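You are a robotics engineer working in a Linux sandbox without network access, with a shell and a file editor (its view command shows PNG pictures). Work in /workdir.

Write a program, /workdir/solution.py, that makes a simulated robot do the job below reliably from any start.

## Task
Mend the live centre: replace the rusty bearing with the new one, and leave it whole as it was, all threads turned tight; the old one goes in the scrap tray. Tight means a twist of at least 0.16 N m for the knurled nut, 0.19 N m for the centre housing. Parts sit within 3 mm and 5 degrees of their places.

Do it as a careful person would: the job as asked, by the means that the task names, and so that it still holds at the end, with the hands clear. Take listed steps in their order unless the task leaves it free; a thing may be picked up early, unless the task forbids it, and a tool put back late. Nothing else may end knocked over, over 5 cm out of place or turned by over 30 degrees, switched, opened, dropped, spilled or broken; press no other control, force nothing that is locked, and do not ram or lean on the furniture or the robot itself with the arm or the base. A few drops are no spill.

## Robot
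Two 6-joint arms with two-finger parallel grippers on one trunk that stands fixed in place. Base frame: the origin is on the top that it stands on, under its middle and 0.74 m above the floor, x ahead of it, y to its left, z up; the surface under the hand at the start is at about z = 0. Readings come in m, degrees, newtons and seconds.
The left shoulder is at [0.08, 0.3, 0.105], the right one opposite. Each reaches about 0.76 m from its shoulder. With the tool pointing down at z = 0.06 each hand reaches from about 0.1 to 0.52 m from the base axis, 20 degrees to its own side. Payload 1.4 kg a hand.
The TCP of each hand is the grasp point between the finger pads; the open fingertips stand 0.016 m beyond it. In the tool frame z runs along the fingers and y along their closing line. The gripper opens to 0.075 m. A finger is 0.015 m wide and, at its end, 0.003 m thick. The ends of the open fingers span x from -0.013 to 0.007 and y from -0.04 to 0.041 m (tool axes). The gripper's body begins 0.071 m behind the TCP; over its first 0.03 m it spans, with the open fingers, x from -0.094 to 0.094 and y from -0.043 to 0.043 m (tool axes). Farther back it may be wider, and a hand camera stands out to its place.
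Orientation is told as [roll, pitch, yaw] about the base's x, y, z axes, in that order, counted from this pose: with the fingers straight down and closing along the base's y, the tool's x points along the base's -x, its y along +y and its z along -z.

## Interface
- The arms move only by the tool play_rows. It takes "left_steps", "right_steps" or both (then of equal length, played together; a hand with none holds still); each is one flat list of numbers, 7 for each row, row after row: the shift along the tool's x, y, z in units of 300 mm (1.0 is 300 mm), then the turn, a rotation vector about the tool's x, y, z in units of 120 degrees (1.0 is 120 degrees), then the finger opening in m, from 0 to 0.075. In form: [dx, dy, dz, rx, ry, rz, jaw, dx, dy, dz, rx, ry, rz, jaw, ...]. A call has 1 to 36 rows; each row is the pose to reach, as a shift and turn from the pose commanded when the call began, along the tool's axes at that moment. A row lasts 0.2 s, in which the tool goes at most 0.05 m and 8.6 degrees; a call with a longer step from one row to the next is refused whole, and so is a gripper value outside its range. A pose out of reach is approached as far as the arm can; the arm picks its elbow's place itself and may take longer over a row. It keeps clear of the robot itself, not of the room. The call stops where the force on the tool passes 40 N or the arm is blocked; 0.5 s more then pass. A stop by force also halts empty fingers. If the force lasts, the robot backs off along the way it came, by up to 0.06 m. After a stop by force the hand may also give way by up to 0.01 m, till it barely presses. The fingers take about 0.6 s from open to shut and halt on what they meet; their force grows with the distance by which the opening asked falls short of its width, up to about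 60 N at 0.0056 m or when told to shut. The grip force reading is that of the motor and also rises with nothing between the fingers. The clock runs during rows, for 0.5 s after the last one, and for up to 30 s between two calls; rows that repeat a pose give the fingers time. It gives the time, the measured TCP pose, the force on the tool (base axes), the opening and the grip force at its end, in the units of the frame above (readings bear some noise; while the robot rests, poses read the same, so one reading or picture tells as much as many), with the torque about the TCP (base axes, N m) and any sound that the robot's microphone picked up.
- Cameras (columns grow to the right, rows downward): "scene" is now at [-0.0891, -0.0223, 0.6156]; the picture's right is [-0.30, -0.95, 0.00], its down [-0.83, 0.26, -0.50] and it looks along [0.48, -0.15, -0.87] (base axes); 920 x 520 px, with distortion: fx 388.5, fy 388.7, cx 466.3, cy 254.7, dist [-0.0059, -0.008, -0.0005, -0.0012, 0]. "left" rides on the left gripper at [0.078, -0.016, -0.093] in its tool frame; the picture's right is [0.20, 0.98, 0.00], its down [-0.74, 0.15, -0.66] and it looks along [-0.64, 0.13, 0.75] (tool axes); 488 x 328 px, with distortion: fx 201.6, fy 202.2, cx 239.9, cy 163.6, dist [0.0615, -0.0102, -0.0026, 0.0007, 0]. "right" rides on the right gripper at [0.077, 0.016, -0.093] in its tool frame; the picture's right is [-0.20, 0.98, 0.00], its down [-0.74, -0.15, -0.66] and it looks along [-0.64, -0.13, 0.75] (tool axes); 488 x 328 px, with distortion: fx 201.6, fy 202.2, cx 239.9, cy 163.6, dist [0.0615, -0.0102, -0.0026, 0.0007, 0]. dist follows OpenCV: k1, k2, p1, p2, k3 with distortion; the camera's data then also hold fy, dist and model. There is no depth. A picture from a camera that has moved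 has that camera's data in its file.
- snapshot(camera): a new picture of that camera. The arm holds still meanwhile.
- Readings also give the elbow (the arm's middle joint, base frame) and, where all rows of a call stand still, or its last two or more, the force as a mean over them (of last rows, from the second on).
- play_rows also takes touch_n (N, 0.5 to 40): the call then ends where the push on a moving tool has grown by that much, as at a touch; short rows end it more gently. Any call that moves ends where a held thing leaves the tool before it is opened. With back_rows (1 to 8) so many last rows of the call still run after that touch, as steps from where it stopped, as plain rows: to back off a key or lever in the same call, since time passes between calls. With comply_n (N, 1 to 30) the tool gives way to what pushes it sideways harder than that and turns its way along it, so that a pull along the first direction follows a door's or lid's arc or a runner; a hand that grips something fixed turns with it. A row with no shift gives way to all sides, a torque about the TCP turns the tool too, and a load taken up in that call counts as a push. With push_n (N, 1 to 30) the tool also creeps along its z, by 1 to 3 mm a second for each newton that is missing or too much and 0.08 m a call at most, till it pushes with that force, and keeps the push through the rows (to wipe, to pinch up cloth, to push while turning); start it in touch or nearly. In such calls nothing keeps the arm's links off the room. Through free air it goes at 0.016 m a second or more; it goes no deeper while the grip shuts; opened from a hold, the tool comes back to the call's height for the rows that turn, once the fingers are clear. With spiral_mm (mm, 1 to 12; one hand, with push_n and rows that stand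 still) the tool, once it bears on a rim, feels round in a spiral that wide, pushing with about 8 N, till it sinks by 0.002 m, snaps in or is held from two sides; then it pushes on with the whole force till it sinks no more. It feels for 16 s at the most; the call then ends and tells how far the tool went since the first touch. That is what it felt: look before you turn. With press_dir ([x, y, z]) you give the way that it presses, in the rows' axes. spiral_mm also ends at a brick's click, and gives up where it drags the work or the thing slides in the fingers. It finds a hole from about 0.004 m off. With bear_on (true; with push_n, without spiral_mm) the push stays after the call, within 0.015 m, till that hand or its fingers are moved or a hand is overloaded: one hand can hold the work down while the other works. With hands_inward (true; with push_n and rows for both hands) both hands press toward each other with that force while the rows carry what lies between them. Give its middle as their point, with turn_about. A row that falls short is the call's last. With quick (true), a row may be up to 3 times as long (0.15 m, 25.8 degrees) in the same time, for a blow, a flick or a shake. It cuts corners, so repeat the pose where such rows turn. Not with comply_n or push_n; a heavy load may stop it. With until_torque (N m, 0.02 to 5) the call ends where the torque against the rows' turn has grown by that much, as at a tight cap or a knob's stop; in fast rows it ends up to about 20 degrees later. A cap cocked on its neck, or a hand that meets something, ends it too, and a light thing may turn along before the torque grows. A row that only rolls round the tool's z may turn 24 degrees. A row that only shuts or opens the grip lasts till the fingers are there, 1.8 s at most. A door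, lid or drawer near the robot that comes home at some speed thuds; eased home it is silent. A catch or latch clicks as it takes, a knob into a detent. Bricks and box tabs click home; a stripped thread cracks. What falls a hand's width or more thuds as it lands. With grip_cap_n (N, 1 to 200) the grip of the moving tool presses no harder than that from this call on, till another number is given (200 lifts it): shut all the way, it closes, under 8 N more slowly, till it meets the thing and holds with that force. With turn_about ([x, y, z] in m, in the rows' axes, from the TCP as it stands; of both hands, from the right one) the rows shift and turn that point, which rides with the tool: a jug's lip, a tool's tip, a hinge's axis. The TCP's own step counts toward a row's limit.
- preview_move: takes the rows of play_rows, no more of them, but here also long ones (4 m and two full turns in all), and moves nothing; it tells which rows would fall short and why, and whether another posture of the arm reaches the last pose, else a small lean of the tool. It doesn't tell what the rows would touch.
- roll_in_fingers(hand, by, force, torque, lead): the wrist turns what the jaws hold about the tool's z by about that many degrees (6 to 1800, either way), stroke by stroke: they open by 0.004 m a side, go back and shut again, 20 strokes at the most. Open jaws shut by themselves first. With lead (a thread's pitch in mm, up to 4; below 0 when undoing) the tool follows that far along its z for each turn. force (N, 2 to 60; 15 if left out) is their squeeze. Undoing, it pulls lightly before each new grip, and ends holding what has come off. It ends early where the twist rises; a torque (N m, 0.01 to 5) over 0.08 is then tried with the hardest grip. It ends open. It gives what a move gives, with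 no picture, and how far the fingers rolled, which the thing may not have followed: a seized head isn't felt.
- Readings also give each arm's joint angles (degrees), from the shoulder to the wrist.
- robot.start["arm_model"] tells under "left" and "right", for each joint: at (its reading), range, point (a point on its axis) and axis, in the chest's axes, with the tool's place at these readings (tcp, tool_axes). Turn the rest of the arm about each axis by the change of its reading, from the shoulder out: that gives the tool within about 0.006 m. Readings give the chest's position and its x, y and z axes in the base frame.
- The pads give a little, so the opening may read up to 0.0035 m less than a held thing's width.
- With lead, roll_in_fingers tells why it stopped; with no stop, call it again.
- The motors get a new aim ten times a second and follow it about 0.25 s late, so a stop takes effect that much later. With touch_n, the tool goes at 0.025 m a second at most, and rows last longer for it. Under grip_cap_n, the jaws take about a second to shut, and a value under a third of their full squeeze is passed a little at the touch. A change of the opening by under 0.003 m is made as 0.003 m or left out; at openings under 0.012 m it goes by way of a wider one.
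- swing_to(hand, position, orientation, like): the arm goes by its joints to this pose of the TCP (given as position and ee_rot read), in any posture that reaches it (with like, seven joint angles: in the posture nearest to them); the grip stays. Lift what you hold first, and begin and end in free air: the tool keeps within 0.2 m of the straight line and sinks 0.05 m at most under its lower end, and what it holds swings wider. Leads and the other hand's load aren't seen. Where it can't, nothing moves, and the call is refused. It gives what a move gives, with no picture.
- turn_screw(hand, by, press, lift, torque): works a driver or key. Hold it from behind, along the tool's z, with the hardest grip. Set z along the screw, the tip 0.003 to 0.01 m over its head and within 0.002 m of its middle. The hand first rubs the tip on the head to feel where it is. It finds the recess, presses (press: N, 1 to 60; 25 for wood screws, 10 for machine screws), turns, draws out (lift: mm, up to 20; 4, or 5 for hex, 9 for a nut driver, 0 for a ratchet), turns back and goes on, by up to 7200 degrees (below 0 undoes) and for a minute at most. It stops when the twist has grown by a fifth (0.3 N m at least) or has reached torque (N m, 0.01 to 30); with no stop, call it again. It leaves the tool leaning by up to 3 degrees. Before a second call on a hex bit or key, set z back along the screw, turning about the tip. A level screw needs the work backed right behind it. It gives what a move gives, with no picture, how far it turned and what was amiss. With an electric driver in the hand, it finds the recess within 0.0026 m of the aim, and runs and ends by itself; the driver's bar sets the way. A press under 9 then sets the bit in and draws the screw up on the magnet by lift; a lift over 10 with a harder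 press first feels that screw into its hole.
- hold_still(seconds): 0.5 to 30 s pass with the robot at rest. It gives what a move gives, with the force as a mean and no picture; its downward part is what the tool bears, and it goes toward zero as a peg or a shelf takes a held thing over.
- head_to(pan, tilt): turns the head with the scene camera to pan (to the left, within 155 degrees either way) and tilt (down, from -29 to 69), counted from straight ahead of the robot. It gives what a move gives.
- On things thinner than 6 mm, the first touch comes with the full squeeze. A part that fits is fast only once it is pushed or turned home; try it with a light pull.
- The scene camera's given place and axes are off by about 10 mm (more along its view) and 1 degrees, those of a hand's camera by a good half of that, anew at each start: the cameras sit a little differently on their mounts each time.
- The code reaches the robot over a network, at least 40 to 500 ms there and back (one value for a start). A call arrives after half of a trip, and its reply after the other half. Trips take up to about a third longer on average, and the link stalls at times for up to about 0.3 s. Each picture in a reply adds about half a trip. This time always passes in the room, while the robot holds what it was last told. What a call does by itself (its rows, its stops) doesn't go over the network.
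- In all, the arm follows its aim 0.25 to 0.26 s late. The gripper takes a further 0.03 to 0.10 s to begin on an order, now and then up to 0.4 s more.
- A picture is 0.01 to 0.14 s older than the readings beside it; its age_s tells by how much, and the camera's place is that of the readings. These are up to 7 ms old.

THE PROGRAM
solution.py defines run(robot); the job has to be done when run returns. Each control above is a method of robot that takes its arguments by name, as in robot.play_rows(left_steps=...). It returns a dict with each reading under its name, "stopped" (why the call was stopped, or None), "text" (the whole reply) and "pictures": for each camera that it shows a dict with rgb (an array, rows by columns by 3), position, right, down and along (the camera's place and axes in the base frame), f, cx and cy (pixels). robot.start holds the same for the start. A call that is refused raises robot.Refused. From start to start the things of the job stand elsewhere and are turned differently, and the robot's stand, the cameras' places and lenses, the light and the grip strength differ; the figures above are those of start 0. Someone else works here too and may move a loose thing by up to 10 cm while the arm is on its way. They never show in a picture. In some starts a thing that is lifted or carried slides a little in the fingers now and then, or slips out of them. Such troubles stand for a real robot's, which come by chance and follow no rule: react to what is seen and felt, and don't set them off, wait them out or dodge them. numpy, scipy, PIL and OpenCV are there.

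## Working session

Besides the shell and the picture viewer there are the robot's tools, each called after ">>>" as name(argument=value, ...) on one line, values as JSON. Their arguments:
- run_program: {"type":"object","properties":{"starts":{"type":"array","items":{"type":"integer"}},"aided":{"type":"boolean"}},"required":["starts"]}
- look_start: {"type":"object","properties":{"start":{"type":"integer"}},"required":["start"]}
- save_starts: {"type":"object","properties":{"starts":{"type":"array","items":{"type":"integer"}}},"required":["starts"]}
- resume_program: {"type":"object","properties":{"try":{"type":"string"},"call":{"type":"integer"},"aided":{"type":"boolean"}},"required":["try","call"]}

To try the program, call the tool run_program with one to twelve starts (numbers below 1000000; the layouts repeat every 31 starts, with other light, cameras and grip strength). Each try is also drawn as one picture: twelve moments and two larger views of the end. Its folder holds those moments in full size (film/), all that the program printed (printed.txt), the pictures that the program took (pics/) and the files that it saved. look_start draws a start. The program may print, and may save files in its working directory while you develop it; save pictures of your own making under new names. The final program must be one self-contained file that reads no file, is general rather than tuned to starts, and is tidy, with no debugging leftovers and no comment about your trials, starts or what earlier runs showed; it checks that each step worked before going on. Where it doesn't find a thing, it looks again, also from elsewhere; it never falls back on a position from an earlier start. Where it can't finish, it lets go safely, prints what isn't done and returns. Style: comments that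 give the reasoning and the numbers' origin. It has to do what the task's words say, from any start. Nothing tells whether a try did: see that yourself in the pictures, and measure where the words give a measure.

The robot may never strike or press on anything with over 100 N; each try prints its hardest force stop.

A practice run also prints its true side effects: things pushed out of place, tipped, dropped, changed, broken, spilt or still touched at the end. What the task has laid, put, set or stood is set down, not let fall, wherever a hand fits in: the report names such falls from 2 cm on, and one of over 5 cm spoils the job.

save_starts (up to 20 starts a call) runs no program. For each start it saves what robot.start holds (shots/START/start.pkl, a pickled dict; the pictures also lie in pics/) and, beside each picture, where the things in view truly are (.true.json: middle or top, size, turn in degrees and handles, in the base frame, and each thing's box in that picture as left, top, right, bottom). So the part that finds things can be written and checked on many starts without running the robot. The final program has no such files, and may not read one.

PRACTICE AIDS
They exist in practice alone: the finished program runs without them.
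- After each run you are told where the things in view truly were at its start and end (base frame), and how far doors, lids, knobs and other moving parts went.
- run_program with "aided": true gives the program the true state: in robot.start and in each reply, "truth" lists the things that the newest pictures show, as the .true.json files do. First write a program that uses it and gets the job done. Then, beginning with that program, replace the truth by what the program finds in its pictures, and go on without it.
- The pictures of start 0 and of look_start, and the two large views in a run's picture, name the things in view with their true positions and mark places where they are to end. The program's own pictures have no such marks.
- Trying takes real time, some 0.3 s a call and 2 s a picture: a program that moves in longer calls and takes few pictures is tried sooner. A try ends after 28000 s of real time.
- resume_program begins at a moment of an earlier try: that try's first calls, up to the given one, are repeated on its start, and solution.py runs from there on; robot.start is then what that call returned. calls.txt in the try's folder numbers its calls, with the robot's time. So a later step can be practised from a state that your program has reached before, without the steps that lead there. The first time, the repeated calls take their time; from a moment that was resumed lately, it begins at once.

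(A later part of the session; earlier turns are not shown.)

```bash
cd /workdir/dev; cat > lib0.py <<'E'
import numpy as np, json, pickle, time
from scipy.spatial.transform import Rotation as Rot
R0=np.diag([-1.,1,-1])
def rot_of(e): return Rot.from_euler('xyz',e,degrees=True).as_matrix()@R0
def eul_of(R): return Rot.from_matrix(R@R0.T).as_euler('xyz',degrees=True)
def tool(yaw,tilt=0,azim=None):
    azim=yaw if azim is None else azim
    a=np.radians(azim); ax=np.array([np.sin(a),-np.cos(a),0])
    return Rot.from_rotvec(ax*np.radians(tilt)).as_matrix()@Rot.from_euler('z',yaw,degrees=True).as_matrix()@R0
class Arm:
    def __init__(s,robot,side,r=None):
        s.rb=robot; s.side=side; s.r=r or robot.start; s.jaw=s.r[side+'_opening']; s.log=[]
    @property
    def p(s): return np.array(s.r[s.side+'_position'])
    @property
    def R(s): return rot_of(s.r[s.side+'_ee_rot'])
    def take(s,r,tag=''):
        s.r=r; g=lambda k:r.get(s.side+'_'+k)
        print(f"[{tag}] t={r['clock']} p={g('position')} e={g('ee_rot')} F={g('contact_force')} T={g('ft_torque')} o={g('opening')} g={g('grip_force')} q={g('joint angles')} stop={r['stopped']} pics={list(r.get('pictures',{}))}")
        extra=[l for l in r['text'].split('\n') if not l.startswith(('left_','right_','clock','chest','head pan','truth'))]
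        if extra: print('    TEXT:',extra)
        return r
    def rel(s,dp,dR=None,jaw=None,step=0.03,ang=7,hold=0,tag='rel',**kw):
        jaw=s.jaw if jaw is None else jaw; s.jaw=jaw
        d=s.R.T@np.array(dp,float); w=np.zeros(3) if dR is None else s.R.T@Rot.from_matrix(dR).as_rotvec()
        n=int(min(36-hold,max(1,np.ceil(np.linalg.norm(d)/step),np.ceil(np.degrees(np.linalg.norm(w))/ang))))
        rows=[]
        for i in list(range(1,n+1))+[n]*hold: rows+=list(d*i/n/0.3)+list(np.degrees(w)*i/n/120)+[jaw]
        return s.take(s.rb.play_rows(**{s.side+'_steps':[float(x) for x in rows]},**kw),tag)
    def go(s,p,R=None,it=2,**kw):
        for i in range(it):
            s.rel(np.array(p)-s.p,None if R is None else R@s.R.T,tag='go',**kw)
    def swing(s,p,R):
        return s.take(s.rb.swing_to(hand=s.side,position=[float(x) for x in p],orientation=[float(x) for x in eul_of(R)]),'swing')
    def snap(s,cam=None):
        r=s.rb.snapshot(camera=cam or s.side); s.take(r,'snap'); return r
def truth(r,show=True):
    T=r.get('truth')
    if show: print('TRUTH',json.dumps(T))
    return T
E
cat > e1.py <<'E'
def run(robot):
    truth(robot.start)
    a=Arm(robot,'right')
    H=np.array([0.19,-0.11,0])
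    az=np.degrees(np.arctan2(H[1]+0.3,H[0]-0.06)); u=np.array([np.cos(np.radians(az)),np.sin(np.radians(az)),0])
    r=a.swing([0.25,-0.35,0.17],tool(0,15)); print(r['text']); print(r.keys())
    r=a.rel([0,0,0.02]); print(r['text'])
    a.swing(H-u*0.07+[0,0,0.2],tool(az,30)); truth(a.snap())
    a.go(H-u*0.05+[0,0,0.12],tool(az,30)); truth(a.snap())
    a.go(H-u*0.05+[0,0,0.08],tool(az,30)); truth(a.snap())
    a.go(H-u*0.05+[0,0,0.23],tool(az,30)); 
    a.go(H+[0,0,0.225],tool(az,25)); truth(a.snap())
    a.go(H+[0,0,0.165],tool(az,0)); truth(a.snap())
    a.take(robot.head_to(pan=-20,tilt=55))
    truth(a.snap('scene'))
E
cat lib0.py e1.py > ../solution.py
```

```text
(no output)
```

>>> run_program(starts=[2], aided=true)

```text
start 2: the program crashed; ended at 4 s after 4 calls; force stops 0; side effects: none; picture: runs/003_start2/film.png
truly, at the start (base frame, m): new bearing middle [0.187, 0.076, 0.006], turned 82.0 degrees; centre housing middle [0.19, -0.11, 0.124], turned -90.0 degrees; scrap top [0.2, -0.44, 0.004], turned -88.0 degrees; scrap tray middle [0.2, -0.44, 0.013], turned -88.0 degrees; leaflet middle [0.391, -0.203, 0.133], turned -94.0 degrees
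truly, at the end (base frame, m): new bearing middle [0.187, 0.076, 0.006], turned 82.0 degrees; centre housing middle [0.19, -0.11, 0.124], turned -90.0 degrees; leaflet middle [0.391, -0.203, 0.133], turned -94.0 degrees; scrap tray middle [0.2, -0.44, 0.013], turned -88.0 degrees
 'clock', 'left_position', 'left_ee_rot', 'left_contact_force', 'left_ft_torque', 'left_opening', 'left_grip_force', 'left_joint angles', 'left_elbow', 'right_position', 'right_ee_rot', 'right_contact_force', 'right_ft_torque', 'right_opening', 'right_grip_force', 'right_joint angles', 'right_elbow', 'chest position', 'chest axes', 'head pan, tilt', 'truth', 'pictures'])
[rel] t=1.8 p=[0.2526, -0.3537, 0.1875] e=[-1.4, -16.3, 1.0] F=[-1.5, -0.4, -1.7] T=[-0.06, -0.02, 0.0] o=0.075 g=0.0 q=[-14.9, -19.2, 0.0, 105.4, 77.7, 86.9, -15.2] stop=None pics=[]
    TEXT: ["right joints allow a turn about the tool's z of: [150.0, -110.0]"]
clock: 1.8
left_position: [0.3958, 0.2914, 0.1177]
left_ee_rot: [-1.3, 0.7, 0.3]
left_contact_force: [-0.2, -1.0, 0.2]
left_ft_torque: [-0.01, 0.0, 0.03]
left_opening: 0.075
left_grip_force: 0.1
left_joint angles: [0.7, 24.8, 0.0, 76.1, 79.8, 88.7, 1.0]
left_elbow: [0.1911, 0.298, 0.345]
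right_position: [0.2526, -0.3537, 0.1875]
right_ee_rot: [-1.4, -16.3, 1.0]
right_contact_force: [-1.5, -0.4, -1.7]
right_ft_torque: [-0.06, -0.02, 0.0]
right_opening: 0.075
right_grip_force: 0.0
right_joint angles: [-14.9, -19.2, 0.0, 105.4, 77.7, 86.9, -15.2]
right_elbow: [-0.004, -0.2831, 0.3539]
right joints allow a turn about the tool's z of: [150.0, -110.0]
chest position: [0.0, -0.0, 0.1051]
chest axes: [[1.0, 0.0, 0.0], [0.0, 1.0, 0.0], [0.0, 0.0, 1.0]]
head pan, tilt: [-12.5, 50.3]
[swing] t=3.4 p=[0.1478, -0.1694, 0.2028] e=[0.4, -29.1, 56.9] F=[1.3, -0.2, 2.5] T=[-0.06, 0.06, 0.06] o=0.075 g=0.0 q=[55.2, -38.0, 0.0, 113.1, 75.8, 88.7, -1.5] stop=None pics=[]
Traceback (most recent call last):
  File "solution.py", line 48, in run
    a.swing(H-u*0.07+[0,0,0.2],tool(az,30)); truth(a.snap())
                                                   ~~~~~~^^
  File "solution.py", line 36, in snap
    r=s.rb.snapshot(camera=cam or s.side); s.take(r,'snap'); return r
                                           ~~~~~~^^^^^^^^^^
  File "solution.py", line 19, in take
    print(f"[{tag}] t={r['clock']} p={g('position')} e={g('ee_rot')} F={g('contact_force')} T={g('ft_torque')} o={g('opening')} g={g('grip_force')} q={g('joint angles')} stop={r['stopped']} pics={list(r.get('pictures',{}))}")
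                       ~^^^^^^^^^
KeyError: 'clock'
```

```bash
cd /workdir/dev; python3 - <<'E'
s=open('lib0.py').read()
s=s.replace("s.take(r,'snap'); return r","print('snap',list(r.keys()),r['text'][:300]); return r")
open('lib0.py','w').write(s)
E
cat lib0.py e1.py > ../solution.py; ls -R ../runs | head -30
```

```text
../runs:
003_start2

../runs/003_start2:
calls.txt
film
film.png
pics
printed.txt
solution.py

../runs/003_start2/film:
00_0s.png
01_0s.png
02_0s.png
03_0s.png
04_0s.png
05_0s.png
06_4s.png
07_4s.png
08_4s.png
09_4s.png
10_4s.png
11_4s.png

../runs/003_start2/pics:
000_left.json
000_left.png
000_right.json
000_right.png
```

>>> run_program(starts=[2], aided=true)

```text
start 2: the program ran to its end; ended at 15 s after 20 calls; force stops 0; side effects: none; picture: runs/004_start2/film.png
truly, at the start (base frame, m): new bearing middle [0.187, 0.076, 0.006], turned 82.0 degrees; centre housing middle [0.19, -0.11, 0.124], turned -90.0 degrees; scrap top [0.2, -0.44, 0.004], turned -88.0 degrees; scrap tray middle [0.2, -0.44, 0.013], turned -88.0 degrees; leaflet middle [0.391, -0.203, 0.133], turned -94.0 degrees
truly, at the end (base frame, m): new bearing middle [0.187, 0.076, 0.006], turned 82.0 degrees; centre housing middle [0.19, -0.11, 0.124], turned -90.0 degrees; leaflet middle [0.391, -0.203, 0.133], turned -94.0 degrees; scrap tray middle [0.2, -0.44, 0.013], turned -88.0 degrees
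[0.19, -0.11, 0.124], "size": [0.047, 0.047, 0.156], "yaw": -90.0, "tilt": 0, "foot_top_z": [0.046, 0.202]}, {"name": "scrap", "top": [0.2, -0.44, 0.004], "size": [0.124, 0.094], "yaw": -88.0}, {"name": "leaflet", "centre": [0.391, -0.203, 0.133], "size": [0.42, 0.193, 0.265], "yaw": -94.0, "tilt": 0, "foot_top_z": [0.0, 0.265]}, {"name": "scrap tray", "centre": [0.2, -0.44, 0.013], "size": [0.13, 0.1, 0.025], "yaw": -88.0, "tilt": 0, "foot_top_z": [0.0, 0.025]}]
[go] t=13.1 p=[0.1978, -0.0993, 0.1674] e=[-0.9, -2.8, 55.7] F=[-2.0, -1.4, -2.3] T=[-0.02, -0.07, -0.05] o=0.075 g=0.0 q=[56.1, 1.4, 0.0, 93.1, 82.7, 90.9, 0.4] stop=None pics=[]
    TEXT: ["right joints allow a turn about the tool's z of: [120.0, -120.0]"]
[go] t=13.9 p=[0.1941, -0.1058, 0.1697] e=[-0.1, -1.1, 55.5] F=[-1.1, -0.2, 0.3] T=[0.0, -0.05, -0.03] o=0.075 g=0.1 q=[55.4, 1.4, 0.0, 92.8, 84.6, 90.1, 0.0] stop=None pics=[]
    TEXT: ["right joints allow a turn about the tool's z of: [120.0, -120.0]"]
snap ['stopped', 'text', 'taken', 'truth', 'pictures'] taken
TRUTH [{"name": "new bearing", "centre": [0.187, 0.076, 0.006], "size": [0.035, 0.035, 0.011], "yaw": 82.0, "tilt": 0, "foot_top_z": [0.0, 0.011]}, {"name": "centre housing", "centre": [0.19, -0.11, 0.124], "size": [0.047, 0.047, 0.156], "yaw": -90.0, "tilt": 0, "foot_top_z": [0.046, 0.202]}, {"name": "scrap", "top": [0.2, -0.44, 0.004], "size": [0.124, 0.094], "yaw": -88.0}, {"name": "leaflet", "centre": [0.391, -0.203, 0.133], "size": [0.42, 0.193, 0.265], "yaw": -94.0, "tilt": 0, "foot_top_z": [0.0, 0.265]}, {"name": "scrap tray", "centre": [0.2, -0.44, 0.013], "size": [0.13, 0.1, 0.025], "yaw": -88.0, "tilt": 0, "foot_top_z": [0.0, 0.025]}]
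[] t=15.2 p=[0.1929, -0.1067, 0.1698] e=[0.1, -0.8, 55.6] F=[-0.2, 0.2, 0.0] T=[0.0, -0.07, -0.02] o=0.075 g=0.2 q=[55.4, 1.4, 0.0, 92.8, 84.9, 89.9, -0.1] stop=None pics=[]
snap ['stopped', 'text', 'taken', 'truth', 'pictures'] taken
TRUTH [{"name": "new bearing", "centre": [0.187, 0.076, 0.006], "size": [0.035, 0.035, 0.011], "yaw": 82.0, "tilt": 0, "foot_top_z": [0.0, 0.011]}, {"name": "centre housing", "centre": [0.19, -0.11, 0.124], "size": [0.047, 0.047, 0.156], "yaw": -90.0, "tilt": 0, "foot_top_z": [0.046, 0.202]}, {"name": "leaflet", "centre": [0.391, -0.203, 0.133], "size": [0.42, 0.193, 0.265], "yaw": -94.0, "tilt": 0, "foot_top_z": [0.0, 0.265]}, {"name": "scrap tray", "centre": [0.2, -0.44, 0.013], "size": [0.13, 0.1, 0.025], "yaw": -88.0, "tilt": 0, "foot_top_z": [0.0, 0.025]}]
```

```bash
cd /workdir; grep -v TRUTH runs/004_start2/printed.txt | grep '^\[' | cut -c1-200; ls runs/004_start2/pics; cat runs/004_start2/calls.txt | cut -c1-150; cat > dev/mont.py <<'E'
import sys
from PIL import Image, ImageDraw
def mont(files,out,cols=2,scale=2,crop=None):
    ims=[Image.open(f).convert('RGB') for f in files]
    if crop: ims=[i.crop(crop) for i in ims]
    ims=[i.resize((int(i.width*scale),int(i.height*scale)),Image.LANCZOS) for i in ims]
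    w=max(i.width for i in ims); h=max(i.height for i in ims)
    W=Image.new('RGB',(w*cols,h*((len(ims)+cols-1)//cols)))
    for k,i in enumerate(ims):
        ImageDraw.Draw(i).text((3,3),files[k].split('/')[-1],fill=(255,255,0))
        W.paste(i,((k%cols)*w,(k//cols)*h))
    W.save(out)
if __name__=='__main__':
    crop=None; a=sys.argv[1:]
    if a[0].startswith('crop='): crop=tuple(int(x) for x in a.pop(0)[5:].split(','))
    mont(a[2:],'/tmp/a.png',int(a[0]),float(a[1]),crop)
E
python3 dev/mont.py 2 1.6 $(ls runs/004_start2/pics/*right.png | tail -n +2)
```

```text
[swing] t=1.0 p=[0.2552, -0.3559, 0.1761] e=[-1.9, -16.4, 2.6] F=[0.7, -0.1, 1.0] T=[-0.07, -0.02, 0.02] o=0.075 g=0.0 q=[-14.9, -19.4, 0.0, 108.3, 74.9, 86.9, -16.8] stop=None pics=[]
[rel] t=1.8 p=[0.2526, -0.3537, 0.1875] e=[-1.4, -16.3, 1.0] F=[-1.5, -0.4, -1.7] T=[-0.06, -0.02, 0.0] o=0.075 g=0.0 q=[-14.9, -19.2, 0.0, 105.4, 77.7, 86.9, -15.2] stop=None pics=[]
[swing] t=3.4 p=[0.1478, -0.1694, 0.2028] e=[0.4, -29.1, 56.9] F=[1.3, -0.2, 2.5] T=[-0.06, 0.06, 0.06] o=0.075 g=0.0 q=[55.2, -38.0, 0.0, 113.1, 75.8, 88.7, -1.5] stop=None pics=[]
[go] t=4.7 p=[0.1594, -0.1537, 0.1217] e=[-0.1, -28.9, 55.8] F=[0.4, 0.0, 1.7] T=[-0.04, 0.04, 0.06] o=0.075 g=0.0 q=[55.9, -39.8, 0.0, 133.2, 57.7, 90.2, 0.1] stop=None pics=[]
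[go] t=5.5 p=[0.1647, -0.1472, 0.1192] e=[-0.2, -30.8, 55.6] F=[0.4, 1.1, 1.8] T=[-0.09, 0.06, 0.1] o=0.075 g=0.0 q=[55.8, -39.8, 0.0, 134.4, 54.7, 90.3, 0.2] stop=None pics=[]
[go] t=6.4 p=[0.1642, -0.1483, 0.1081] e=[-0.2, -30.6, 55.4] F=[0.4, 1.7, 2.0] T=[-0.05, 0.05, 0.05] o=0.075 g=0.0 q=[55.7, -40.3, 0.0, 137.0, 52.7, 90.3, 0.3] stop=None pics=[]
[go] t=7.2 p=[0.1651, -0.1475, 0.1088] e=[-0.2, -31.0, 55.3] F=[0.8, 1.8, 0.8] T=[-0.07, 0.06, 0.03] o=0.075 g=0.0 q=[55.7, -40.3, 0.0, 137.0, 52.3, 90.3, 0.3] stop=None pics=[]
[go] t=9.1 p=[0.1641, -0.1495, 0.2238] e=[0.1, -31.7, 55.3] F=[0.2, -2.2, -3.6] T=[0.03, 0.0, 0.02] o=0.075 g=0.0 q=[55.3, -33.2, 0.0, 107.2, 74.4, 89.9, 0.0] stop=None pics=[]
[go] t=9.8 p=[0.162, -0.1511, 0.2297] e=[0.0, -30.0, 55.6] F=[0.3, -0.6, -2.8] T=[0.03, -0.02, 0.06] o=0.075 g=0.1 q=[55.6, -31.4, 0.0, 104.3, 77.2, 90.0, 0.0] stop=None pics=[]
[go] t=10.8 p=[0.185, -0.1186, 0.221] e=[-0.1, -22.7, 54.9] F=[-1.8, -1.0, -2.1] T=[-0.01, 0.01, 0.0] o=0.075 g=0.1 q=[55.6, -18.1, 0.0, 97.6, 77.8, 90.4, 0.6] stop=None pics=[]
[go] t=11.6 p=[0.188, -0.1131, 0.2271] e=[0.0, -24.4, 54.9] F=[-0.8, -0.8, -2.4] T=[-0.06, 0.07, -0.04] o=0.075 g=0.1 q=[55.7, -17.8, 0.0, 96.3, 77.2, 90.3, 0.7] stop=None pics=[]
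[go] t=13.1 p=[0.1978, -0.0993, 0.1674] e=[-0.9, -2.8, 55.7] F=[-2.0, -1.4, -2.3] T=[-0.02, -0.07, -0.05] o=0.075 g=0.0 q=[56.1, 1.4, 0.0, 93.1, 82.7, 90.9, 0.4] stop=None pics=[]
[go] t=13.9 p=[0.1941, -0.1058, 0.1697] e=[-0.1, -1.1, 55.5] F=[-1.1, -0.2, 0.3] T=[0.0, -0.05, -0.03] o=0.075 g=0.1 q=[55.4, 1.4, 0.0, 92.8, 84.6, 90.1, 0.0] stop=None pics=[]
[] t=15.2 p=[0.1929, -0.1067, 0.1698] e=[0.1, -0.8, 55.6] F=[-0.2, 0.2, 0.0] T=[0.0, -0.07, -0.02] o=0.075 g=0.2 q=[55.4, 1.4, 0.0, 92.8, 84.9, 89.9, -0.1] stop=None pics=[]
000_left.json
000_left.png
000_right.json
000_right.png
000_scene.json
000_scene.png
004_right.json
004_right.png
008_right.json
008_right.png
011_right.json
011_right.png
017_right.json
017_right.png
020_right.json
020_right.png
022_scene.json
022_scene.png
1 1.0 s swing_to
2 1.8 s play_rows
3 3.4 s swing_to
4 3.5 s snapshot
5 4.7 s play_rows
6 5.5 s play_rows
7 5.5 s snapshot
8 6.4 s play_rows
9 7.2 s play_rows
10 7.2 s snapshot
11 9.1 s play_rows
12 9.8 s play_rows
13 10.8 s play_rows
14 11.6 s play_rows
15 11.7 s snapshot
16 13.1 s play_rows
17 13.9 s play_rows
18 14.0 s snapshot
19 15.2 s head_to
20 15.3 s snapshot
```

View /tmp/a.png

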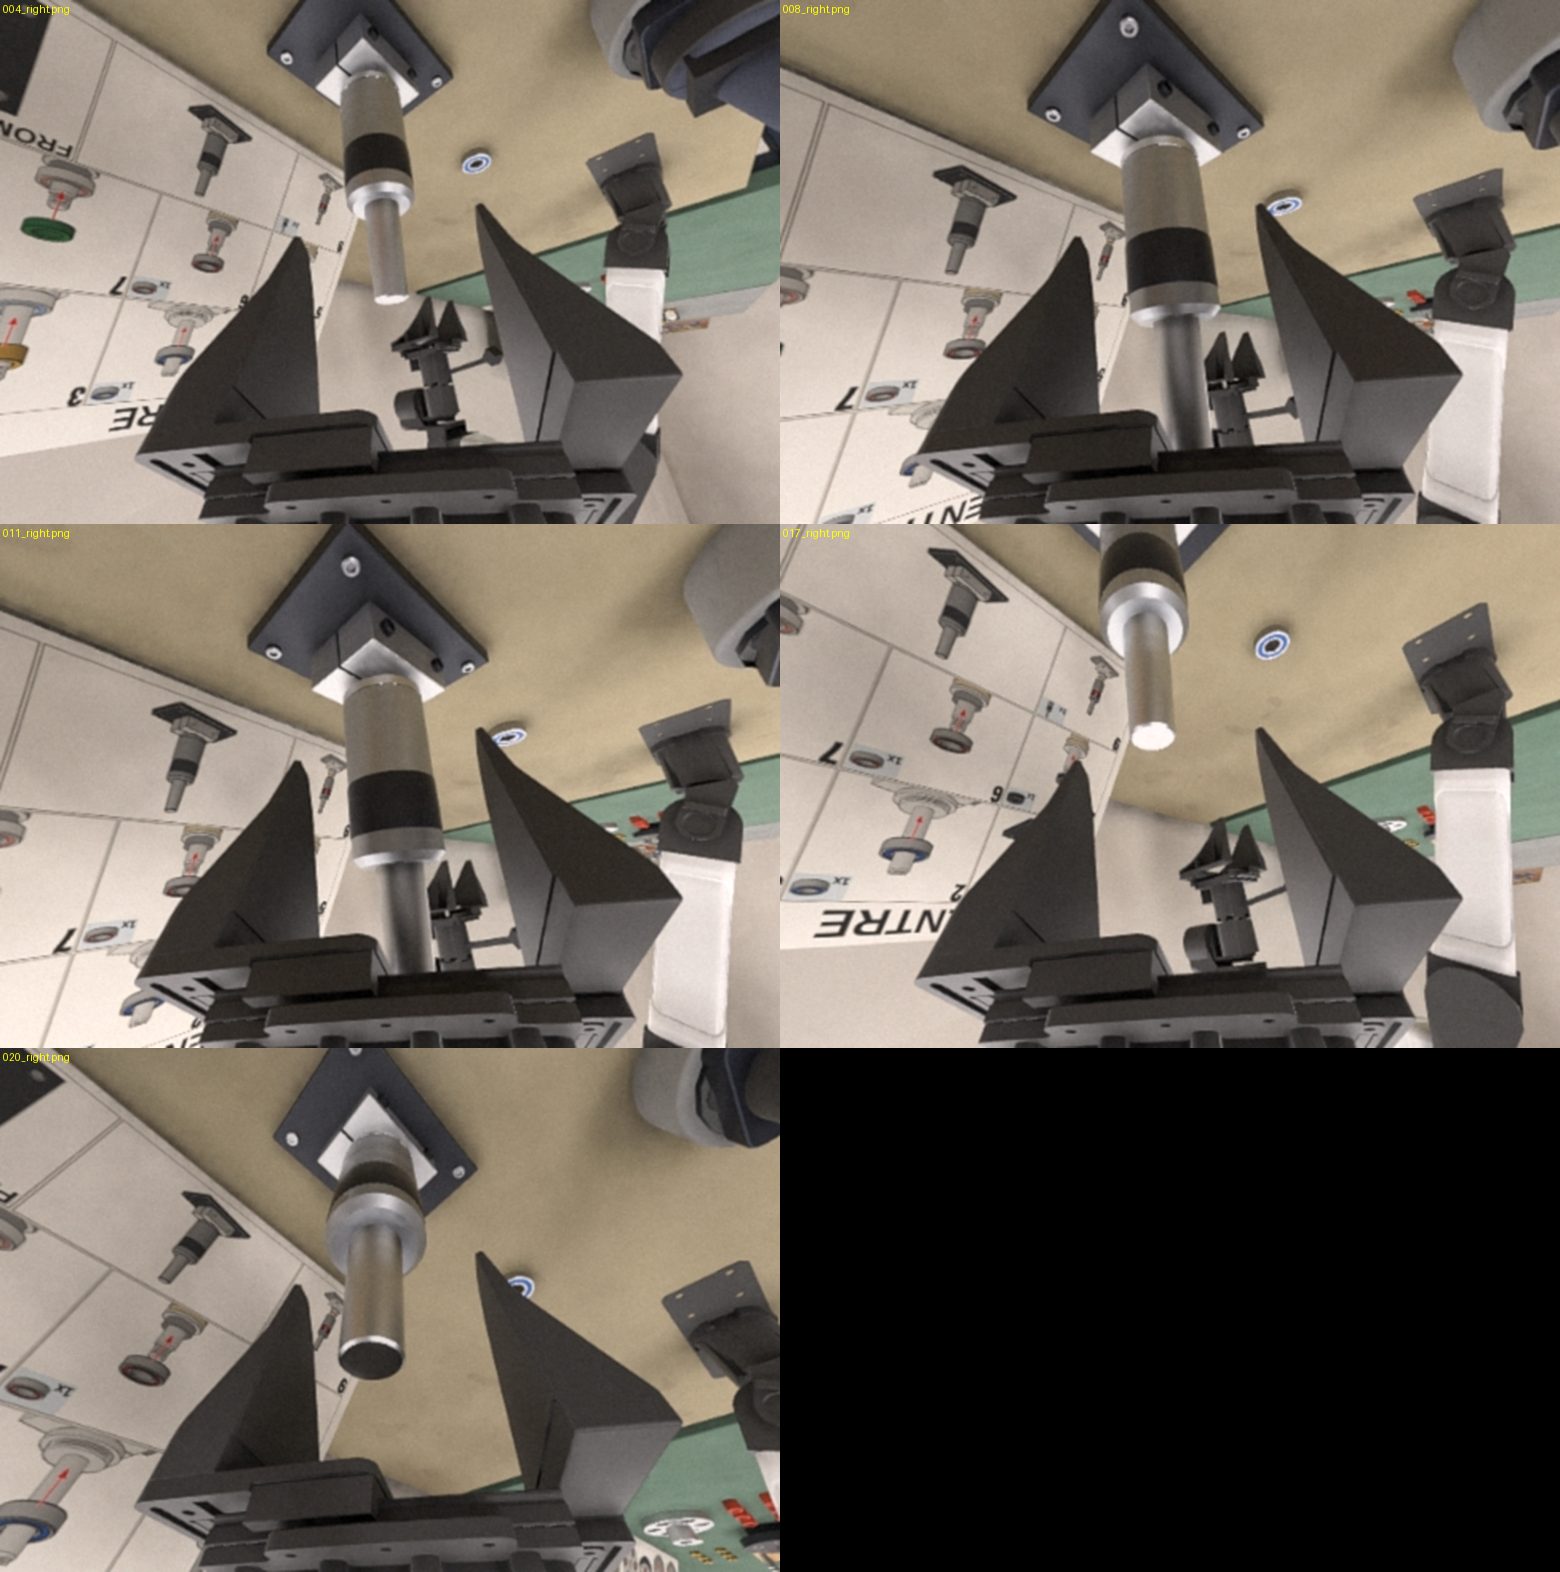

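```bash
cd /workdir/dev; cat > vis0.py <<'E'
import numpy as np, json, cv2
from scipy.spatial.transform import Rotation as Rot
def load(path):
    c=json.load(open(path.replace('.png','.json'))); c['rgb']=cv2.imread(path)[:,:,::-1].copy(); return c
class Cam:
    def __init__(s,c):
        s.p=np.array(c['position'],float); R=np.array([c['right'],c['down'],c['along']],float).T
        u,_,v=np.linalg.svd(R); s.R=u@v
        s.K=np.array([[c['f'],0,c['cx']],[0,c.get('fy',c['f']),c['cy']],[0,0,1]]); s.d=np.array(c['dist'],float); s.rgb=c['rgb']
    def proj(s,P,p=None,R=None):
        p=s.p if p is None else p; R=s.R if R is None else R
        X=(np.asarray(P,float)-p)@R; x=X[...,0]/X[...,2]; y=X[...,1]/X[...,2]; r=x*x+y*y; k1,k2,p1,p2,k3=s.d
        f=1+r*(k1+r*(k2+r*k3))
        return np.stack([s.K[0,0]*(x*f+2*p1*x*y+p2*(r+2*x*x))+s.K[0,2], s.K[1,1]*(y*f+p1*(r+2*y*y)+2*p2*x*y)+s.K[1,2]],-1)
    def ray(s,uv):
        n=cv2.undistortPointsIter(np.asarray(uv,float).reshape(-1,1,2),s.K,s.d,None,None,(3,30,1e-10)).reshape(-1,2)
        return np.c_[n,np.ones(len(n))]@s.R.T
    def onz(s,uv,z):
        d=s.ray(uv); return s.p+d*((z-s.p[2])/d[:,2])[:,None]
def circle(c,r,z,n=60):
    a=np.linspace(0,2*np.pi,n); return np.c_[c[0]+r*np.cos(a),c[1]+r*np.sin(a),np.full(n,z)]
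def big(rgb,k): return cv2.resize(rgb,None,fx=k,fy=k,interpolation=cv2.INTER_CUBIC)
def draw(im,uv,k,col=(255,0,255),dots=False):
    q=np.round(((np.asarray(uv)+0.5)*k-0.5)*16).astype(np.int32)
    if dots:
        for a in q.reshape(-1,2): cv2.circle(im,(int(a[0]),int(a[1])),16,col,-1,cv2.LINE_AA,4)
    else: cv2.polylines(im,[q],False,col,1,cv2.LINE_AA,4)
def save(im,p='/tmp/a.png'): cv2.imwrite(p,im[:,:,::-1])
E
python3 - <<'E'
from vis0 import *
ims=[]
for n in ('004','011','017','020'):
    c=Cam(load(f'../runs/004_start2/pics/{n}_right.png')); im=big(c.rgb,2)
    for r,z in((.0235,.046),(.0235,.14),(.011,.202)): draw(im,c.proj(circle((.19,-.11),r,z)),2)
    draw(im,c.proj(circle((.187,.076),.0175,.011)),2)
    ims.append(im[:520,250:800])
save(np.vstack([np.hstack(ims[:2]),np.hstack(ims[2:])]))
E
```

```text
(no output)
```

View /tmp/a.png

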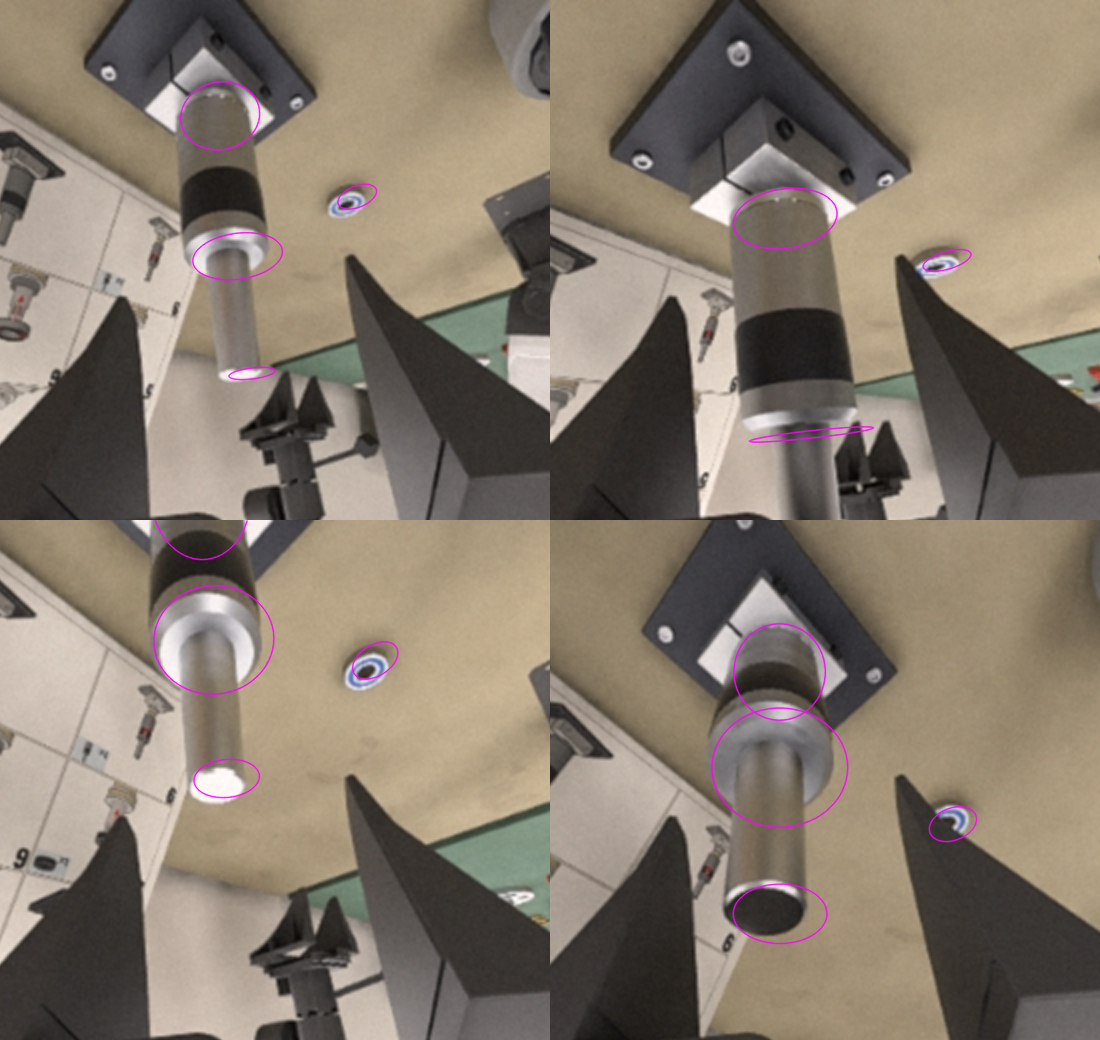

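```bash
cd /workdir/dev; python3 - <<'E'
s=open('lib0.py').read()
s=s.replace("    if show: print('TRUTH',json.dumps(T))","    if show and T: print('TRUTH','; '.join(f\"{t['name']} {t.get('centre')} sz{t.get('size')} yaw{t.get('yaw')} tilt{t.get('tilt')} z{t.get('foot_top_z')}\" for t in T if t['name'] not in('leaflet','scrap','scrap tray')))")
s=s.replace("print('snap',list(r.keys()),r['text'][:300]); ","")
s=s.replace("'head pan','truth'","'head pan','truth','right joints allow','left joints allow'")
open('lib0.py','w').write(s)
E
cat > e2.py <<'E'
def run(robot):
    a=Arm(robot,'right',robot.hold_still(seconds=0.5))
    H=np.array([0.192,-0.1112,0])
    az=55.6
    a.go(H+[0,0,0.135],tool(az,0),it=3); truth(a.snap())
    a.rel([0,0,0],jaw=0.0,hold=3,grip_cap_n=20,tag='close'); truth(a.snap())
    a.rel([0,0,0],jaw=0.056,hold=1,grip_cap_n=200,tag='open')
    for i in range(4):
        r=a.take(robot.roll_in_fingers(hand='right',by=-360,force=40,lead=-1.5),'roll'); truth(a.snap())
        if r['right_grip_force']>5: break
E
cat lib0.py e2.py > ../solution.py
```

```text
(no output)
```

>>> resume_program(try="runs/004_start2", call=19, aided=true)

```text
start 2: the program ran to its end; ended at 254 s after 16 calls; force stops 1, the hardest at 40 N; side effects: none; picture: runs/005_start2/film.png
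truly, at the start (base frame, m): new bearing middle [0.187, 0.076, 0.006], turned 82.0 degrees; centre housing middle [0.19, -0.11, 0.124], turned -90.0 degrees; scrap top [0.2, -0.44, 0.004], turned -88.0 degrees; scrap tray middle [0.2, -0.44, 0.013], turned -88.0 degrees; leaflet middle [0.391, -0.203, 0.133], turned -94.0 degrees
truly, at the end (base frame, m): new bearing middle [0.187, 0.076, 0.006], turned 82.0 degrees; centre housing middle [0.19, -0.11, 0.129], turned -111.0 degrees; scrap top [0.2, -0.44, 0.004], turned -88.0 degrees; leaflet middle [0.391, -0.203, 0.133], turned -94.0 degrees; scrap tray middle [0.2, -0.44, 0.013], turned -88.0 degrees
aw-90.0 tilt0 z[0.046, 0.202]
[close] t=23.1 p=[0.1896, -0.116, 0.1402] e=[0.4, 0.0, 55.7] F=[0.1, 0.0, 9.1] T=[-0.05, 0.14, 0.03] o=0.0461 g=17.3 q=[54.7, -0.6, 0.0, 101.7, 78.9, 89.6, -0.9] stop=None pics=[]
    TEXT: ['stops so far: 1, the hardest at 40 N']
TRUTH new bearing [0.187, 0.076, 0.006] sz[0.035, 0.035, 0.011] yaw82.0 tilt0 z[0.0, 0.011]; centre housing [0.19, -0.11, 0.124] sz[0.047, 0.047, 0.156] yaw-90.0 tilt0 z[0.046, 0.202]
[open] t=24.4 p=[0.1878, -0.1144, 0.1403] e=[0.8, -0.1, 55.7] F=[-1.6, 0.1, 7.5] T=[0.06, -0.07, -0.03] o=0.056 g=0.1 q=[55.0, -0.6, 0.0, 101.7, 78.8, 89.2, -0.7] stop=None pics=[]
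    TEXT: ['stops so far: 1, the hardest at 40 N']
[roll] t=91.1 p=[0.1904, -0.1156, 0.1435] e=[0.2, -5.4, 54.7] F=[0.1, -0.1, -0.2] T=[0.04, -0.02, 0.05] o=0.075 g=0.1 q=[54.6, -5.3, 0.0, 104.7, 75.2, 89.8, -0.1] stop=None pics=[]
    TEXT: ['stops so far: 1, the hardest at 40 N', 'fingers rolled: -360.0', 'strokes: 5']
TRUTH new bearing [0.187, 0.076, 0.006] sz[0.035, 0.035, 0.011] yaw82.0 tilt0 z[0.0, 0.011]; centre housing [0.19, -0.11, 0.126] sz[0.047, 0.047, 0.156] yaw-91.0 tilt0 z[0.048, 0.204]
[roll] t=135.8 p=[0.1892, -0.1149, 0.145] e=[-1.0, -5.0, 43.7] F=[-0.2, -0.5, -0.1] T=[0.0, 0.02, 0.06] o=0.07 g=0.0 q=[54.4, -4.9, 0.0, 104.1, 76.1, 91.9, 10.7] stop=None pics=[]
    TEXT: ['stops so far: 1, the hardest at 40 N', 'fingers rolled: -360.0', 'strokes: 4']
TRUTH new bearing [0.187, 0.076, 0.006] sz[0.035, 0.035, 0.011] yaw82.0 tilt0 z[0.0, 0.011]; centre housing [0.19, -0.11, 0.127] sz[0.047, 0.047, 0.156] yaw-101.0 tilt0 z[0.049, 0.205]
[roll] t=195.4 p=[0.1892, -0.115, 0.1449] e=[-1.6, -7.0, 40.0] F=[1.1, -0.3, 0.4] T=[0.0, -0.02, 0.0] o=0.075 g=0.1 q=[54.7, -6.5, 0.0, 105.4, 74.8, 93.3, 14.6] stop=None pics=[]
    TEXT: ['stops so far: 1, the hardest at 40 N', 'fingers rolled: -360.0', 'strokes: 4']
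TRUTH new bearing [0.187, 0.076, 0.006] sz[0.035, 0.035, 0.011] yaw82.0 tilt0 z[0.0, 0.011]; centre housing [0.19, -0.11, 0.129] sz[0.047, 0.047, 0.156] yaw-106.0 tilt0 z[0.051, 0.207]
[roll] t=253.8 p=[0.1849, -0.113, 0.1499] e=[0.3, -8.0, 33.4] F=[-0.2, 0.2, 0.1] T=[0.01, -0.01, 0.05] o=0.075 g=0.0 q=[54.2, -8.0, 0.0, 105.5, 74.9, 92.6, 20.6] stop=None pics=[]
    TEXT: ['stops so far: 1, the hardest at 40 N', 'fingers rolled: -360.0', 'strokes: 4']
TRUTH new bearing [0.187, 0.076, 0.006] sz[0.035, 0.035, 0.011] yaw82.0 tilt0 z[0.0, 0.011]; centre housing [0.19, -0.11, 0.129] sz[0.047, 0.047, 0.156] yaw-111.0 tilt0 z[0.051, 0.207]
```

```bash
cd /workdir; head -12 runs/005_start2/printed.txt | cut -c1-260; python3 dev/mont.py 2 1.6 $(ls runs/005_start2/pics/*right.png | tail -n 6)
```

```text
[go] t=17.6 p=[0.1851, -0.1191, 0.1415] e=[0.0, 3.2, 55.6] F=[-0.5, -0.9, 1.4] T=[0.05, -0.13, 0.04] o=0.0749 g=0.1 q=[55.4, 1.1, 0.0, 100.3, 81.8, 90.0, -0.2] stop=stopped in row 2 (right hand): the force on the tool passed its limit at 40 N (the readings are
    TEXT: ['stops so far: 1, the hardest at 40 N', 'stopped in row 2 (right hand): the force on the tool passed its limit at 40 N (the readings are from after the stop); the commanded pose is now the measured one']
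[go] t=18.4 p=[0.1855, -0.1182, 0.1413] e=[0.1, 3.0, 55.5] F=[0.2, 1.5, 4.9] T=[0.09, -0.08, 0.03] o=0.075 g=0.1 q=[55.3, 1.1, 0.0, 100.4, 81.5, 89.9, -0.1] stop=None pics=[]
    TEXT: ['stops so far: 1, the hardest at 40 N']
[go] t=19.1 p=[0.1869, -0.1161, 0.1402] e=[0.1, 0.8, 55.4] F=[-2.3, 0.4, 7.8] T=[0.15, -0.24, -0.04] o=0.0749 g=0.1 q=[55.3, -0.3, 0.0, 101.5, 79.5, 89.9, -0.1] stop=None pics=[]
    TEXT: ['stops so far: 1, the hardest at 40 N']
TRUTH new bearing [0.187, 0.076, 0.006] sz[0.035, 0.035, 0.011] yaw82.0 tilt0 z[0.0, 0.011]; centre housing [0.19, -0.11, 0.124] sz[0.047, 0.047, 0.156] yaw-90.0 tilt0 z[0.046, 0.202]
[close] t=23.1 p=[0.1896, -0.116, 0.1402] e=[0.4, 0.0, 55.7] F=[0.1, 0.0, 9.1] T=[-0.05, 0.14, 0.03] o=0.0461 g=17.3 q=[54.7, -0.6, 0.0, 101.7, 78.9, 89.6, -0.9] stop=None pics=[]
    TEXT: ['stops so far: 1, the hardest at 40 N']
TRUTH new bearing [0.187, 0.076, 0.006] sz[0.035, 0.035, 0.011] yaw82.0 tilt0 z[0.0, 0.011]; centre housing [0.19, -0.11, 0.124] sz[0.047, 0.047, 0.156] yaw-90.0 tilt0 z[0.046, 0.202]
[open] t=24.4 p=[0.1878, -0.1144, 0.1403] e=[0.8, -0.1, 55.7] F=[-1.6, 0.1, 7.5] T=[0.06, -0.07, -0.03] o=0.056 g=0.1 q=[55.0, -0.6, 0.0, 101.7, 78.8, 89.2, -0.7] stop=None pics=[]
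    TEXT: ['stops so far: 1, the hardest at 40 N']
```

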